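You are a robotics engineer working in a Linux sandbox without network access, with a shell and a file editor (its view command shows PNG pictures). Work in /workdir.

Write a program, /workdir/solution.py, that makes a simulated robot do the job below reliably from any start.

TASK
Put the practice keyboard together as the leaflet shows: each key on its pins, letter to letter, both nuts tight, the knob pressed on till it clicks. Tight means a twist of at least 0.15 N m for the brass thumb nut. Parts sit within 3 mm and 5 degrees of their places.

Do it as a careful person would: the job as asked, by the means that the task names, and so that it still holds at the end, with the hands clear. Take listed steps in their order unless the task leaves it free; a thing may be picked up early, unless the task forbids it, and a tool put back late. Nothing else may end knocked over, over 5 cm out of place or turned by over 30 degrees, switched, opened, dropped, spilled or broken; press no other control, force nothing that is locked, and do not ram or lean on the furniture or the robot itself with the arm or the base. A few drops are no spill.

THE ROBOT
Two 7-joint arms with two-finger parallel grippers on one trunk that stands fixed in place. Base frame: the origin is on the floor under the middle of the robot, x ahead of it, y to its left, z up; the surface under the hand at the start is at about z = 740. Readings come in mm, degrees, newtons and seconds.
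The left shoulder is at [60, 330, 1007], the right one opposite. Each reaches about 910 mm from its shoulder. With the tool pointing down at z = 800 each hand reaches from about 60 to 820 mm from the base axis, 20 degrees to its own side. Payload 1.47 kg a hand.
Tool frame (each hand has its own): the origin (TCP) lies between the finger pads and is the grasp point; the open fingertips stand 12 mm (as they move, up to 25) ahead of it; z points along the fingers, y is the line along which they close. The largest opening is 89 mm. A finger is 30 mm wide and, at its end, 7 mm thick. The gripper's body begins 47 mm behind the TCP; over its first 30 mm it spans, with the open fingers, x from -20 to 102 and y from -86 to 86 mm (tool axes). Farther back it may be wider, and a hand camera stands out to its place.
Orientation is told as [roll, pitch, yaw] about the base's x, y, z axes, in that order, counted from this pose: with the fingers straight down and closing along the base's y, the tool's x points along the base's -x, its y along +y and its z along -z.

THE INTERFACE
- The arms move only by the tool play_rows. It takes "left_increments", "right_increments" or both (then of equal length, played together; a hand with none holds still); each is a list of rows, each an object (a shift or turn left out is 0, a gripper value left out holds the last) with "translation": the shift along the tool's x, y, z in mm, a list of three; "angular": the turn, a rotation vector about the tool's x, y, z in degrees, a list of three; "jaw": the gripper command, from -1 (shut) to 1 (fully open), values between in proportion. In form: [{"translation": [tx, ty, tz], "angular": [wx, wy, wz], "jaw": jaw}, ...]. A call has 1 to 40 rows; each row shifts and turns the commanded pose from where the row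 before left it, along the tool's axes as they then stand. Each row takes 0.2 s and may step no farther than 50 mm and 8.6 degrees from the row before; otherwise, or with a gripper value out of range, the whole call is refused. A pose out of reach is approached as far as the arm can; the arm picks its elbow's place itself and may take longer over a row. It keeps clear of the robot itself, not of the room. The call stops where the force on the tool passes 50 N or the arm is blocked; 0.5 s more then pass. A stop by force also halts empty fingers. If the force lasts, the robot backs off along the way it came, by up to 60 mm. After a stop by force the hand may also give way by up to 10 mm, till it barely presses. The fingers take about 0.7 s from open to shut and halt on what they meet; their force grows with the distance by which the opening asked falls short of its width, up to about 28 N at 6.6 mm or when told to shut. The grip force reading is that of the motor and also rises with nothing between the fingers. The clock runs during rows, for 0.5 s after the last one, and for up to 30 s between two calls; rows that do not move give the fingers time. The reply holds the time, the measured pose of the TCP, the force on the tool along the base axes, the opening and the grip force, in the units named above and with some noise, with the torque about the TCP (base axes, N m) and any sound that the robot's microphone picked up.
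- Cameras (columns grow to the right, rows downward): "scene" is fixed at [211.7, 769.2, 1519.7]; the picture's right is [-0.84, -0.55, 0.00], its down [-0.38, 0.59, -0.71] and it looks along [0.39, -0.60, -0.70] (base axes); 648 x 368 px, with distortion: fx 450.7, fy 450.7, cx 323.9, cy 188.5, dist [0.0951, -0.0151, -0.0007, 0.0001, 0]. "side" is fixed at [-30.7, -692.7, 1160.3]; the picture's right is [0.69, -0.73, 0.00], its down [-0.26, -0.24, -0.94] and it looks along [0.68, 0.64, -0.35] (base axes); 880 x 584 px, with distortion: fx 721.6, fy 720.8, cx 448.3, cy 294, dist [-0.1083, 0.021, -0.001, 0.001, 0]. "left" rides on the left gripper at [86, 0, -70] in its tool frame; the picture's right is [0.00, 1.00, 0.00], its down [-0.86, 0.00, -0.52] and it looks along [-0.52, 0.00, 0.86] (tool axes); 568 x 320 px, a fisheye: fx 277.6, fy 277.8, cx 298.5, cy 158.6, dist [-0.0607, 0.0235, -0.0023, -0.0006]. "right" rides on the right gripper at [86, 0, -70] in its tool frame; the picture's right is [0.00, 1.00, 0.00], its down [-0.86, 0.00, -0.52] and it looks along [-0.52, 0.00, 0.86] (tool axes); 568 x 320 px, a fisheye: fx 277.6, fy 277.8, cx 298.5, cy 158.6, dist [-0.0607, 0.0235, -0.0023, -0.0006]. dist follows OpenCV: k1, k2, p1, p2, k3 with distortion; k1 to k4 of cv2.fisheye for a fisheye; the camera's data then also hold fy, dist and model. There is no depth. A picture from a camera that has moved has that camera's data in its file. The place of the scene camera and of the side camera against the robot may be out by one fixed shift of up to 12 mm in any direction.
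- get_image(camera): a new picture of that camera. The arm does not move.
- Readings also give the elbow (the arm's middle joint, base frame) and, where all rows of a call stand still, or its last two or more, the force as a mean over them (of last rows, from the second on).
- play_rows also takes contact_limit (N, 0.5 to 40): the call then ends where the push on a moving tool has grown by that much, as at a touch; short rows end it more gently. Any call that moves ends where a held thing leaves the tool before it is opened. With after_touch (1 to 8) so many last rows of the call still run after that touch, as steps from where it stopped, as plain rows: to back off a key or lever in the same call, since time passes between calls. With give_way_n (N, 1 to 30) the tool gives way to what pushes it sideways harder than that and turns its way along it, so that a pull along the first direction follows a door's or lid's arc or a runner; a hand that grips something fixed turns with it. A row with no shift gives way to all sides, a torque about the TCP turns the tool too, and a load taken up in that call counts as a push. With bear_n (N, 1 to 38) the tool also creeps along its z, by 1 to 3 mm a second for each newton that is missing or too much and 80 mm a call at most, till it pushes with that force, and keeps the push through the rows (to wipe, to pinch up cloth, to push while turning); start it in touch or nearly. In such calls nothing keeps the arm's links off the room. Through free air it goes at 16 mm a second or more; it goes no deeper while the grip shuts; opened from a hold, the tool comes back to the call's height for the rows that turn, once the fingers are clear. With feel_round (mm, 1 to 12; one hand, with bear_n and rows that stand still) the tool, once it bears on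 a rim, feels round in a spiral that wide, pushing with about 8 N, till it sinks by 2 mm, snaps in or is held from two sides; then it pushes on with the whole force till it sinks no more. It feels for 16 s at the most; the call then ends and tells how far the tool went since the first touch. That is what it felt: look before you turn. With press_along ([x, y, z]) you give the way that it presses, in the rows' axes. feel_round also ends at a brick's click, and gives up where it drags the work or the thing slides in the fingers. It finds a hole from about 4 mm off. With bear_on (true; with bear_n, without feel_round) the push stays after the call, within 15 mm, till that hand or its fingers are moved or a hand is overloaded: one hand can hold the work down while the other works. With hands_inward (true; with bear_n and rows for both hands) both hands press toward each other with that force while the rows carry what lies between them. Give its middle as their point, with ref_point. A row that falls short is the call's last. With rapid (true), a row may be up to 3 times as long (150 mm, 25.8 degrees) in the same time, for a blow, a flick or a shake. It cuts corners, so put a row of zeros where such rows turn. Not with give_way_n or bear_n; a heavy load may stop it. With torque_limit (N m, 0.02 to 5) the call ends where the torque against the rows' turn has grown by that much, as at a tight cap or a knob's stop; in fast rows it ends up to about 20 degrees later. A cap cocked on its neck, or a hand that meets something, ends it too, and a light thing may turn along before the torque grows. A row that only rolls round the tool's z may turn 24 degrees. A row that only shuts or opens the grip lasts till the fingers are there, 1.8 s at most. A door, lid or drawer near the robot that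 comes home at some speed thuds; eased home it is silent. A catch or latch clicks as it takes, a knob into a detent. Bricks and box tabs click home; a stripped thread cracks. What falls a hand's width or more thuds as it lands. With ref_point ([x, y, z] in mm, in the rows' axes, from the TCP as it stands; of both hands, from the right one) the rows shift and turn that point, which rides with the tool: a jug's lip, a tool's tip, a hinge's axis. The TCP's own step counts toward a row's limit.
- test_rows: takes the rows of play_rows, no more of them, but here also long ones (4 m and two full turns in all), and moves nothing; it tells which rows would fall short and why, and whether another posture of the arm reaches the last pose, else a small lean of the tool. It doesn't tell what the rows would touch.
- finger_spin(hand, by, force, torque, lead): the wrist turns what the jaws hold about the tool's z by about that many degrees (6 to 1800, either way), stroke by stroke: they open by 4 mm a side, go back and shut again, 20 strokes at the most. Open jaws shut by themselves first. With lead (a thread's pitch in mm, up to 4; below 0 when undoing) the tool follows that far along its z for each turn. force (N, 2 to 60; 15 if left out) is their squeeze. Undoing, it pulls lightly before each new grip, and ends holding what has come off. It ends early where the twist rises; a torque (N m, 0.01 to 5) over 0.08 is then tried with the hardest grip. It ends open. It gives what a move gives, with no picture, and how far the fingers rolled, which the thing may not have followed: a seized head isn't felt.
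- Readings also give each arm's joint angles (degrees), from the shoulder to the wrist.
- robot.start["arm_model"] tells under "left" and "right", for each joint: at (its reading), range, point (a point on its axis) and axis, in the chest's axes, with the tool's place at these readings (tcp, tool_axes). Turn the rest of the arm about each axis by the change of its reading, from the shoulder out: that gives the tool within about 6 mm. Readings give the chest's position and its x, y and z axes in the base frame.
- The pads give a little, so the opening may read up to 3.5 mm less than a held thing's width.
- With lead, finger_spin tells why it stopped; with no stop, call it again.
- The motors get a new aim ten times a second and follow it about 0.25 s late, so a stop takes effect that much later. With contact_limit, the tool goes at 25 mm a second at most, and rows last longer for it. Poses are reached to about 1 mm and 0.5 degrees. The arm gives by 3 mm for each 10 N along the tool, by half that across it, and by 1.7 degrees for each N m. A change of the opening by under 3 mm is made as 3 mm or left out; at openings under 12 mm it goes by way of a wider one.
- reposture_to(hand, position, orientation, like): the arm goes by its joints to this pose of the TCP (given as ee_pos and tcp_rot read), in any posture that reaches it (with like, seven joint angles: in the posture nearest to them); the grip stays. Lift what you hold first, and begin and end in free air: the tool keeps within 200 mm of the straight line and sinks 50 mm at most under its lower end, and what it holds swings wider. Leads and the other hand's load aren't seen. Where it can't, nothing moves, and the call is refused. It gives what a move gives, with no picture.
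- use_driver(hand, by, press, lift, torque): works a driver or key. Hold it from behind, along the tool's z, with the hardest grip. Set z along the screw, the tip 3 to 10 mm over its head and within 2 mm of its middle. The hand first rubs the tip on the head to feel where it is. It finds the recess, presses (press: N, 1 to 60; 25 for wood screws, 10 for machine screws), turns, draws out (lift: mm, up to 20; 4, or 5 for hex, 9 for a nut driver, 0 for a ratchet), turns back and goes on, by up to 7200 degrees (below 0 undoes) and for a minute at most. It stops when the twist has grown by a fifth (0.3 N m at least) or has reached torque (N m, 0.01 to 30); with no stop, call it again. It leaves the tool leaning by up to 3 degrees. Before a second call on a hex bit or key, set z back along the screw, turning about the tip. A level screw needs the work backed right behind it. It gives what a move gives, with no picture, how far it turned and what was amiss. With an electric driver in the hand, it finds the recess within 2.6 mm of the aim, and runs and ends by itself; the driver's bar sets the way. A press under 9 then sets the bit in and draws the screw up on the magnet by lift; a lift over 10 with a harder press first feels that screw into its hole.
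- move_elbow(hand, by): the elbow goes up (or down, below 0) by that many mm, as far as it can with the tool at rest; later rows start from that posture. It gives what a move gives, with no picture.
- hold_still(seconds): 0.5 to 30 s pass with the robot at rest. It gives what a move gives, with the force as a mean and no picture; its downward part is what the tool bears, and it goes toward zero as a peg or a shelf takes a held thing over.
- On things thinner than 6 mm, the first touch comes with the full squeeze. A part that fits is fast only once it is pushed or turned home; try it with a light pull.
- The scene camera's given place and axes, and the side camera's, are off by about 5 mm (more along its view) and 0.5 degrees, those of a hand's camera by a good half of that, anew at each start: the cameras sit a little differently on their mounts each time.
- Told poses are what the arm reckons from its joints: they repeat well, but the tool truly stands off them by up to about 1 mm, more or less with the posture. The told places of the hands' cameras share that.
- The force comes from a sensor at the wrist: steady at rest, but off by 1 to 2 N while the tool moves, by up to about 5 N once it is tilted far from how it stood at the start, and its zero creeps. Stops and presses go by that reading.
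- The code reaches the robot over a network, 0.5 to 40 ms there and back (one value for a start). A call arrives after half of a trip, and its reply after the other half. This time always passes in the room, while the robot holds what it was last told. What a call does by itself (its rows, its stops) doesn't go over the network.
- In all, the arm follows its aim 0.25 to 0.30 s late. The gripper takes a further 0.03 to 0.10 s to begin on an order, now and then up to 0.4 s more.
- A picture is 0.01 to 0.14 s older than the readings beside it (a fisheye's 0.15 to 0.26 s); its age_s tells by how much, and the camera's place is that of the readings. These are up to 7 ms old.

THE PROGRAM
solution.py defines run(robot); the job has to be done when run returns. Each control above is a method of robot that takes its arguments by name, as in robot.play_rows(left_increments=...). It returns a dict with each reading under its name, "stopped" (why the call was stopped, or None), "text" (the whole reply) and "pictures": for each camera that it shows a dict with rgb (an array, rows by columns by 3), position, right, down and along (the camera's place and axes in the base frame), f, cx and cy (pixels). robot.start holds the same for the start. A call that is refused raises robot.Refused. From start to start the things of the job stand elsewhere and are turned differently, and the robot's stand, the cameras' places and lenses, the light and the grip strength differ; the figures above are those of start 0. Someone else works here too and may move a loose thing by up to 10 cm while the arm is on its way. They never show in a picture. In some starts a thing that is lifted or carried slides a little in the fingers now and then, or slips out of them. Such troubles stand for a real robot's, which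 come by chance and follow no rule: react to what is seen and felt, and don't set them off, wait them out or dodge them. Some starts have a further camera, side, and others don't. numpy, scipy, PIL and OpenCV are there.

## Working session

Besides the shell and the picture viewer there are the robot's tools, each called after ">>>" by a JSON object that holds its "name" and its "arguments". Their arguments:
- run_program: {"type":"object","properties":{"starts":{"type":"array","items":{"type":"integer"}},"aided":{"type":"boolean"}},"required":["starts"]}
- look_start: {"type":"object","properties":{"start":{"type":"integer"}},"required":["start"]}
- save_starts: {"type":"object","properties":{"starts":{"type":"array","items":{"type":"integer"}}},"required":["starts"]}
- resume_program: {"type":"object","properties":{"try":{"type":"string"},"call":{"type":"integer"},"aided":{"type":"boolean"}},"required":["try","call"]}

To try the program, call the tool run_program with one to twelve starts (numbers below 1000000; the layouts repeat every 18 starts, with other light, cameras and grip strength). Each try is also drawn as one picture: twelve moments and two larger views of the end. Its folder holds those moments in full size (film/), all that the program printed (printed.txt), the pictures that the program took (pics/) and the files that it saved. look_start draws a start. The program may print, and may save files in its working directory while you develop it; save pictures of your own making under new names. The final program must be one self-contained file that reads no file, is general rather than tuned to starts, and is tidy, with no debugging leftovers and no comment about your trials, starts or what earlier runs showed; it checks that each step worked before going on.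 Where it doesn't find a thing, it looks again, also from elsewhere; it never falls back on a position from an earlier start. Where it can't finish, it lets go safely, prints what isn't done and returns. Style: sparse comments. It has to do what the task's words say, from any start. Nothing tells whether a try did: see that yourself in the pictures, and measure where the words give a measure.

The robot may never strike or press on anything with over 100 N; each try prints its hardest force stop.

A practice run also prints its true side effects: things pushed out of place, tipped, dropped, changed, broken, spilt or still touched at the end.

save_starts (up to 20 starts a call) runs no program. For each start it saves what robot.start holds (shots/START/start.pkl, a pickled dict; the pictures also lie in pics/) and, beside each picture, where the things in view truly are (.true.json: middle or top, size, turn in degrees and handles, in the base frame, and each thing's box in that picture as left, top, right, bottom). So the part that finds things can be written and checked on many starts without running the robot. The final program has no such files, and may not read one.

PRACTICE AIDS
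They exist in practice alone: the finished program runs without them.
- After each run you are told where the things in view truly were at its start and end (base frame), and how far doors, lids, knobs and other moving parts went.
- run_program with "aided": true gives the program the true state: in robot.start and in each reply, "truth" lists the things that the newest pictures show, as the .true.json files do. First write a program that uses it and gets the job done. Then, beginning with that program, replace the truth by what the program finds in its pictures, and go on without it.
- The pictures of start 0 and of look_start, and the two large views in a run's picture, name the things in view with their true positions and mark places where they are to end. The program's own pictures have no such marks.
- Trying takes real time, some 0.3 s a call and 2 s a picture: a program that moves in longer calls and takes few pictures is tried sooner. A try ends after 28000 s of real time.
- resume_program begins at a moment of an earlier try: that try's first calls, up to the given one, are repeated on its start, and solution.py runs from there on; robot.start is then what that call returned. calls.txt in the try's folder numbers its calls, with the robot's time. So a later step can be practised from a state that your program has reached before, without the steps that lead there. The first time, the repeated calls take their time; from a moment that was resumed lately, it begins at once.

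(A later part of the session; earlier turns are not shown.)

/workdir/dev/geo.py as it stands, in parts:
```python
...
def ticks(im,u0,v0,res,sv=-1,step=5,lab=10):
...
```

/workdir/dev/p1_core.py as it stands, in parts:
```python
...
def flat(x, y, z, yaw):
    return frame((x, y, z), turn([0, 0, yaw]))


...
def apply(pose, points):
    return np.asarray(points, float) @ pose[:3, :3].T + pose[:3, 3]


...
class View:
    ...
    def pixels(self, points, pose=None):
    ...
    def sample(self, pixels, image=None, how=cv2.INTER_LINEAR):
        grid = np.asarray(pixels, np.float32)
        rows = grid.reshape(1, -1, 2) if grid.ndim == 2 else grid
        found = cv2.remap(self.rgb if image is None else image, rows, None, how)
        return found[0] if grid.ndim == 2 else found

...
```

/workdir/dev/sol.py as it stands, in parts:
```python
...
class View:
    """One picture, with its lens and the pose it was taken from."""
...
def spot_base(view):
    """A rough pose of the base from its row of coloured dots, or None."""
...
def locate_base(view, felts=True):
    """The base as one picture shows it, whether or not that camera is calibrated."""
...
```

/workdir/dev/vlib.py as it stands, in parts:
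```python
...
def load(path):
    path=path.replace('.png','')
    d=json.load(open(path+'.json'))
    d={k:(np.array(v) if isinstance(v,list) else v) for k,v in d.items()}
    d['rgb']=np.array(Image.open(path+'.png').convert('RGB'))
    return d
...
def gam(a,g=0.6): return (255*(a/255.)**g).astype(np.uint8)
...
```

>>> {"name": "run_program", "arguments": {"starts": [18,20,24,30]}}

```text
start 18: the program ran to its end; ended at 79 s after 52 calls; force stops 0; side effects: none; picture: runs/006_start18/film.png
truly, at the start (base frame, mm): low c piano key middle [885.0, 386.0, 748.0], turned -158.0 degrees; black piano key middle [683.0, 232.0, 753.0], turned 113.0 degrees; note d piano key middle [497.0, -327.0, 748.0], turned -81.0 degrees; black piano key middle [476.0, 138.0, 753.0], turned -36.0 degrees; note e piano key middle [576.0, 349.0, 748.0], turned -94.0 degrees; note f piano key middle [768.0, -241.0, 748.0], turned 82.0 degrees; black piano key middle [684.0, -383.0, 753.0], turned -149.0 degrees; note g piano key middle [453.0, 291.0, 748.0], turned 90.0 degrees; black piano key middle [662.0, 419.0, 753.0], turned 77.0 degrees; note a piano key middle [572.0, -186.0, 748.0], turned -97.0 degrees; black piano key middle [751.0, -158.0, 753.0], turned -119.0 degrees; note b piano key middle [644.0, 514.0, 748.0], turned 71.0 degrees; high c piano key middle [710.0, 297.0, 748.0], turned -93.0 degrees; top panel middle [800.0, 43.0, 746.0], turned -84.0 degrees; brass thumb nut middle [884.0, -251.0, 748.0], turned 121.0 degrees; brass thumb nut middle [772.0, -297.0, 748.0], turned 18.0 degrees
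truly, at the end (base frame, mm): low c piano key middle [885.0, 386.0, 748.0], turned -158.0 degrees; black piano key middle [683.0, 232.0, 753.0], turned 113.0 degrees; note d piano key middle [497.0, -327.0, 748.0], turned -81.0 degrees; black piano key middle [476.0, 138.0, 753.0], turned -36.0 degrees; note e piano key middle [576.0, 349.0, 748.0], turned -94.0 degrees; note f piano key middle [768.0, -241.0, 748.0], turned 82.0 degrees; black piano key middle [684.0, -383.0, 753.0], turned -149.0 degrees; note g piano key middle [453.0, 291.0, 748.0], turned 90.0 degrees; black piano key middle [662.0, 419.0, 753.0], turned 77.0 degrees; note a piano key middle [572.0, -186.0, 748.0], turned -97.0 degrees; black piano key middle [751.0, -158.0, 753.0], turned -119.0 degrees; note b piano key middle [644.0, 514.0, 748.0], turned 71.0 degrees; high c piano key middle [710.0, 297.0, 748.0], turned -93.0 degrees; top panel middle [800.0, 43.0, 746.0], turned -84.0 degrees; brass thumb nut middle [884.0, -251.0, 748.0], turned 121.0 degrees; brass thumb nut middle [772.0, -297.0, 748.0], turned 18.0 degrees

start 20: the program ran to its end; ended at 79 s after 52 calls; force stops 0; side effects: none; picture: runs/006_start20/film.png
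truly, at the start (base frame, mm): low c piano key middle [855.0, 506.0, 748.0], turned -109.0 degrees; black piano key middle [549.0, 573.0, 753.0], turned -87.0 degrees; note d piano key middle [606.0, -228.0, 748.0], turned 95.0 degrees; black piano key middle [733.0, -268.0, 753.0], turned -37.0 degrees; note e piano key middle [536.0, 494.0, 748.0], turned -76.0 degrees; note f piano key middle [848.0, -180.0, 748.0], turned -103.0 degrees; black piano key middle [431.0, -257.0, 753.0], turned 166.0 degrees; note g piano key middle [400.0, 385.0, 748.0], turned -79.0 degrees; black piano key middle [576.0, 378.0, 753.0], turned -57.0 degrees; note a piano key middle [352.0, 64.0, 748.0], turned 172.0 degrees; black piano key middle [576.0, -103.0, 753.0], turned 87.0 degrees; note b piano key middle [723.0, 415.0, 748.0], turned -93.0 degrees; high c piano key middle [380.0, 227.0, 748.0], turned 32.0 degrees; top panel middle [719.0, 194.0, 746.0], turned -87.0 degrees; brass thumb nut middle [765.0, -120.0, 748.0], turned 81.0 degrees; brass thumb nut middle [665.0, -138.0, 748.0], turned -54.0 degrees
truly, at the end (base frame, mm): low c piano key middle [855.0, 506.0, 748.0], turned -109.0 degrees; black piano key middle [549.0, 573.0, 753.0], turned -87.0 degrees; note d piano key middle [606.0, -228.0, 748.0], turned 95.0 degrees; black piano key middle [733.0, -268.0, 753.0], turned -37.0 degrees; note e piano key middle [536.0, 494.0, 748.0], turned -76.0 degrees; note f piano key middle [848.0, -180.0, 748.0], turned -103.0 degrees; black piano key middle [431.0, -257.0, 753.0], turned 166.0 degrees; note g piano key middle [400.0, 385.0, 748.0], turned -79.0 degrees; black piano key middle [576.0, 378.0, 753.0], turned -57.0 degrees; note a piano key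 middle [352.0, 64.0, 748.0], turned 172.0 degrees; black piano key middle [576.0, -103.0, 753.0], turned 87.0 degrees; note b piano key middle [723.0, 415.0, 748.0], turned -93.0 degrees; high c piano key middle [380.0, 227.0, 748.0], turned 32.0 degrees; top panel middle [719.0, 194.0, 746.0], turned -87.0 degrees; brass thumb nut middle [765.0, -120.0, 748.0], turned 81.0 degrees; brass thumb nut middle [665.0, -138.0, 748.0], turned -54.0 degrees

start 24: the program ran to its end; ended at 78 s after 52 calls; force stops 0; side effects: none; picture: runs/006_start24/film.png
truly, at the start (base frame, mm): low c piano key middle [751.0, 290.0, 748.0], turned -75.0 degrees; black piano key middle [634.0, 404.0, 753.0], turned -17.0 degrees; note d piano key middle [653.0, -324.0, 748.0], turned 97.0 degrees; black piano key middle [448.0, -136.0, 753.0], turned 4.0 degrees; note e piano key middle [552.0, 562.0, 748.0], turned 64.0 degrees; note f piano key middle [852.0, -321.0, 748.0], turned -33.0 degrees; black piano key middle [358.0, -139.0, 753.0], turned 52.0 degrees; note g piano key middle [517.0, 341.0, 748.0], turned -81.0 degrees; black piano key middle [760.0, 518.0, 753.0], turned -83.0 degrees; note a piano key middle [394.0, 19.0, 748.0], turned -137.0 degrees; black piano key middle [517.0, -159.0, 753.0], turned 180.0 degrees; note b piano key middle [792.0, 415.0, 748.0], turned -74.0 degrees; high c piano key middle [445.0, 475.0, 748.0], turned 97.0 degrees; top panel middle [770.0, 80.0, 746.0], turned -91.0 degrees; brass thumb nut middle [827.0, 71.0, 748.0], turned -171.0 degrees; brass thumb nut middle [682.0, -181.0, 748.0], turned 148.0 degrees
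truly, at the end (base frame, mm): low c piano key middle [751.0, 290.0, 748.0], turned -75.0 degrees; black piano key middle [634.0, 404.0, 753.0], turned -17.0 degrees; note d piano key middle [653.0, -324.0, 748.0], turned 97.0 degrees; black piano key middle [448.0, -136.0, 753.0], turned 4.0 degrees; note e piano key middle [552.0, 562.0, 748.0], turned 64.0 degrees; note f piano key middle [852.0, -321.0, 748.0], turned -33.0 degrees; black piano key middle [358.0, -139.0, 753.0], turned 52.0 degrees; note g piano key middle [517.0, 341.0, 748.0], turned -81.0 degrees; black piano key middle [760.0, 518.0, 753.0], turned -83.0 degrees; note a piano key middle [394.0, 19.0, 748.0], turned -137.0 degrees; black piano key middle [517.0, -159.0, 753.0], turned 180.0 degrees; note b piano key middle [792.0, 415.0, 748.0], turned -74.0 degrees; high c piano key middle [445.0, 475.0, 748.0], turned 97.0 degrees; top panel middle [770.0, 80.0, 746.0], turned -91.0 degrees; brass thumb nut middle [827.0, 71.0, 748.0], turned -171.0 degrees; brass thumb nut middle [682.0, -181.0, 748.0], turned 148.0 degrees

start 30: the program ran to its end; ended at 93 s after 53 calls; force stops 0; side effects: none; picture: runs/006_start30/film.png
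truly, at the start (base frame, mm): low c piano key middle [540.0, 626.0, 748.0], turned -53.0 degrees; black piano key middle [409.0, 338.0, 753.0], turned -7.0 degrees; note d piano key middle [705.0, -148.0, 748.0], turned -57.0 degrees; black piano key middle [416.0, 12.0, 753.0], turned 117.0 degrees; note e piano key middle [574.0, 505.0, 748.0], turned -86.0 degrees; note f piano key middle [692.0, -15.0, 748.0], turned -97.0 degrees; black piano key middle [538.0, -152.0, 753.0], turned -151.0 degrees; note g piano key middle [575.0, 449.0, 748.0], turned -90.0 degrees; black piano key middle [642.0, 593.0, 753.0], turned 14.0 degrees; note a piano key middle [577.0, -65.0, 748.0], turned -93.0 degrees; black piano key middle [538.0, -253.0, 753.0], turned 68.0 degrees; note b piano key middle [850.0, 448.0, 748.0], turned -75.0 degrees; high c piano key middle [658.0, 387.0, 748.0], turned 93.0 degrees; top panel middle [767.0, 177.0, 746.0], turned -87.0 degrees; brass thumb nut middle [823.0, -214.0, 748.0], turned -84.0 degrees; brass thumb nut middle [415.0, -69.0, 748.0], turned 58.0 degrees
truly, at the end (base frame, mm): low c piano key middle [540.0, 626.0, 748.0], turned -53.0 degrees; black piano key middle [409.0, 338.0, 753.0], turned -7.0 degrees; note d piano key middle [705.0, -148.0, 748.0], turned -57.0 degrees; black piano key middle [416.0, 12.0, 753.0], turned 117.0 degrees; note e piano key middle [574.0, 505.0, 748.0], turned -86.0 degrees; note f piano key middle [692.0, -15.0, 748.0], turned -97.0 degrees; black piano key middle [538.0, -152.0, 753.0], turned -151.0 degrees; note g piano key middle [575.0, 449.0, 748.0], turned -90.0 degrees; black piano key middle [642.0, 593.0, 753.0], turned 14.0 degrees; note a piano key middle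 [577.0, -65.0, 748.0], turned -93.0 degrees; black piano key middle [538.0, -253.0, 753.0], turned 68.0 degrees; note b piano key middle [850.0, 448.0, 748.0], turned -75.0 degrees; high c piano key middle [658.0, 387.0, 748.0], turned 93.0 degrees; top panel middle [767.0, 177.0, 746.0], turned -87.0 degrees; brass thumb nut middle [823.0, -214.0, 748.0], turned -84.0 degrees; brass thumb nut middle [415.0, -69.0, 748.0], turned 58.0 degrees
```

```bash
cd /workdir; for d in $(ls -d runs/* | tail -4); do echo $d; grep -v view $d/log.txt; done
```

```text
runs/006_start18
[14 22] cal 4 [-0.62 -0.71 -1.27 -0.19  0.05 -0.23  0.04 -0.27 -0.04  0.21 -0.01  0.02  0.11  0.09 -0.    0.1  -0.07 -0.11 -0.04 -0.01  0.09 -0.16] [623.97  38.41 739.96] -89.83578434256465 0.96512641673932
[39 60] cal 4 [ 0.64  0.24  2.17 -0.09 -0.01  0.32  0.15  1.7   0.01 -0.46 -0.01 -0.02  0.02  0.03  0.01  0.05 -0.02  0.05  0.01 -0.01 -0.03 -0.09] [623.44  37.68 740.01] -90.12656461908557 0.9862258953168044
[52 79] real 126.61564350128174 cpu 9.149422822
runs/006_start20
[14 20] cal 3 [ 0.08  1.31  0.2  -0.06 -0.12 -0.12  0.65  1.76  0.03 -0.08  0.04  0.05  0.02 -0.04 -0.05 -0.02 -0.    0.   -0.02] [573.34 138.46 740.03] -89.97860424956369 0.9737742303306728
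[39 58] cal 3 [-1.69  1.42 -4.36 -0.16  0.16 -0.2   0.77 -0.33 -0.01  0.19  0.    0.03  0.03 -0.01 -0.03  0.04  0.    0.   -0.07] [574.16 137.62 739.99] -89.93075281266783 0.9670731707317073
[52 79] real 124.89638185501099 cpu 8.947162307
runs/006_start24
[14 20] cal 3 [-0.34  1.3   6.2  -0.18  0.13 -0.13 -0.36  5.54  0.03  0.05  0.03  0.02  0.05 -0.03 -0.02  0.07  0.   -0.   -0.13] [622.91  88.33 740.03] -90.15900771420267 0.9738041002277904
[39 57] cal 3 [-1.09 -1.78  8.88 -0.36  0.11 -0.49 -0.01  4.63 -0.01  0.4  -0.06  0.03  0.01  0.06 -0.03 -0.01 -0.   -0.    0.  ] [624.02  88.4  739.99] -90.01468406170649 0.9889705882352942
[52 78] real 119.76193428039551 cpu 9.563917822
runs/006_start30
[15 33] cal 4 [-2.81  3.27  1.86 -0.31 -0.22 -0.14  4.    5.49  0.1  -0.06 -0.01  0.   -0.12 -0.02  0.03 -0.13  0.07  0.    0.03 -0.05 -0.04  0.19] [624.49 189.97 740.1 ] -89.61025486811367 0.9781849912739965
[40 73] cal 4 [-2.49 -0.23  3.78 -0.18  0.14 -0.56  1.3   1.74 -0.17  0.49 -0.07 -0.06 -0.16  0.16  0.09 -0.06 -0.11  0.04  0.07  0.02 -0.07  0.19] [624.99 188.39 739.83] -89.76378200982766 0.9816176470588235
[53 93] real 146.2539074420929 cpu 9.40808456
```

```bash
cd /workdir/dev; cat > dv.py <<'E'
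import pickle, glob, json, numpy as np, cv2, sys, os
from PIL import Image
os.system('cd /workdir/dev; cat p[0-9]*.py > sol.py')
import sol
from sol import *
np.set_printoptions(precision=2,suppress=True,linewidth=180)
def views(run):
    out=[]
    with open(f'/workdir/runs/{run}/views.pkl','rb') as f:
        while True:
            try: d=pickle.load(f)
            except EOFError: break
            v=View.__new__(View); v.__dict__.update(d); v.rgb=cv2.imdecode(d['rgb'],1).astype(np.float32); out.append(v)
    return out
def save(a,p='/tmp/a.png'): Image.fromarray(np.clip(a,0,255).astype(np.uint8)).save(p)
def tile(ims,cols):
    h=max(i.shape[0] for i in ims);w=max(i.shape[1] for i in ims)
    ims=[np.pad(i,((0,h-i.shape[0]),(0,w-i.shape[1]),(0,0))) for i in ims]
    ims+=[ims[0]*0]*(-len(ims)%cols)
    return np.vstack([np.hstack(ims[i:i+cols]) for i in range(0,len(ims),cols)])
def up(v,s=1.0):
    a=v.rgb if hasattr(v,'rgb') else v
    return cv2.resize(np.ascontiguousarray(a[::-1,::-1]),None,fx=s,fy=s,interpolation=cv2.INTER_CUBIC)
def truth(start):
    T={}
    for f in glob.glob(f'/workdir/shots/{start%18}/pics/*.true.json'):
        for t in json.load(open(f))['things']: T[(t['name'],tuple(t['centre']))]=t
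    return list(T.values())
E
python3 -c "
from dv import *
ims=[]
for r in ('006_start18','006_start20','006_start24','006_start30'):
    V=views(r); ims+=[up(V[i],.95) for i in (5,6,14)]
save(tile(ims,3))
for r in ('006_start20','006_start24'):
    V=views(r); print([locate_base(V[i]) is not None for i in (0,1,2,3,8,9,10,11)],[spot_base(V[i]) is not None for i in (0,1,2,3,8,9,10,11)])
"
```

```text
[True, True, True, False, True, True, True, False] [True, True, True, True, True, True, True, True]
[True, True, True, False, True, True, True, False] [True, True, True, True, True, True, True, True]
```

View /tmp/a.png

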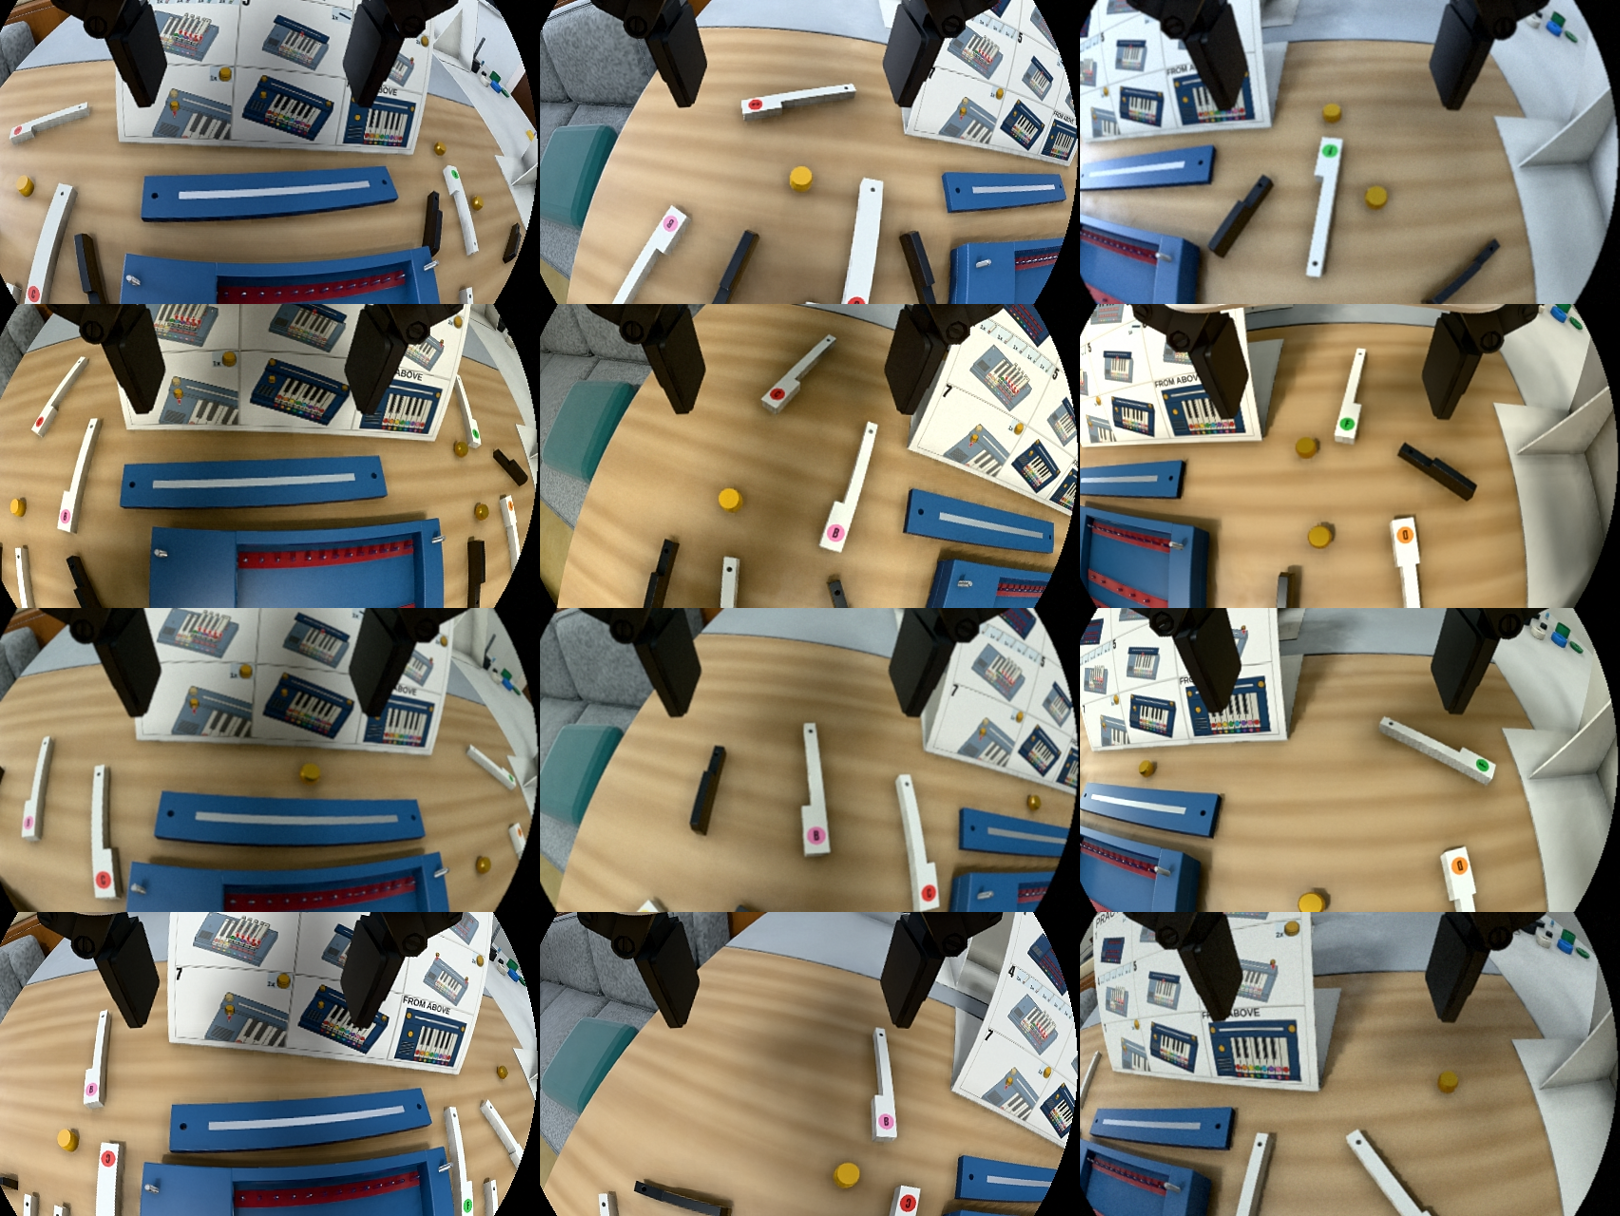

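```bash
cd /workdir/dev; cat > k1.py <<'E'
from dv import *
import vlib
from geo import ticks,gam
d={'left':np.array([0.68,3.55,4.66,-0.13,0.22,-0.23]),'right':np.array([0.64,-4.65,-6.13,-0.1,0.09,-0.17])}
def V(n,h): return View(vlib.load(f'../runs/003_start0/pics/{n}_{h}'),h,88.9,d[h])
def pl(v,pose,o,ex,ey,w,h,res):
    g=np.mgrid[0:int(h/res),0:int(w/res)]*res
    P=np.array(o,float)+g[1][...,None]*np.array(ex)+g[0][...,None]*np.array(ey)
    return np.clip(v.sample(v.pixels(apply(pose,P)),how=cv2.INTER_CUBIC),0,255).astype(np.uint8)
if __name__=='__main__':
    ims=[]
    for n,h,p,z in (('028','left',(576,349,-94),16),('031','left',(710,297,-93),16),('038','right',(768,-241,82),16),('035','left',(476,138,-36),16),('035','left',(476,138,-36),27)):
        ims.append(ticks(gam(pl(V(n,h),flat(p[0],p[1],740,p[2]),(-17,-82,z),(0,1,0),(1,0,0),164,34,.12),.8),-82,-17,.12,sv=1))
    ims.append(ticks(gam(pl(V('038','right'),flat(751,-158,740,-119),(6,-82,35),(0,1,0),(0,0,-1),164,40,.12),.6),-82,35,.12))
    save(np.vstack(ims))
E
python3 k1.py
```

```text
(no output)
```

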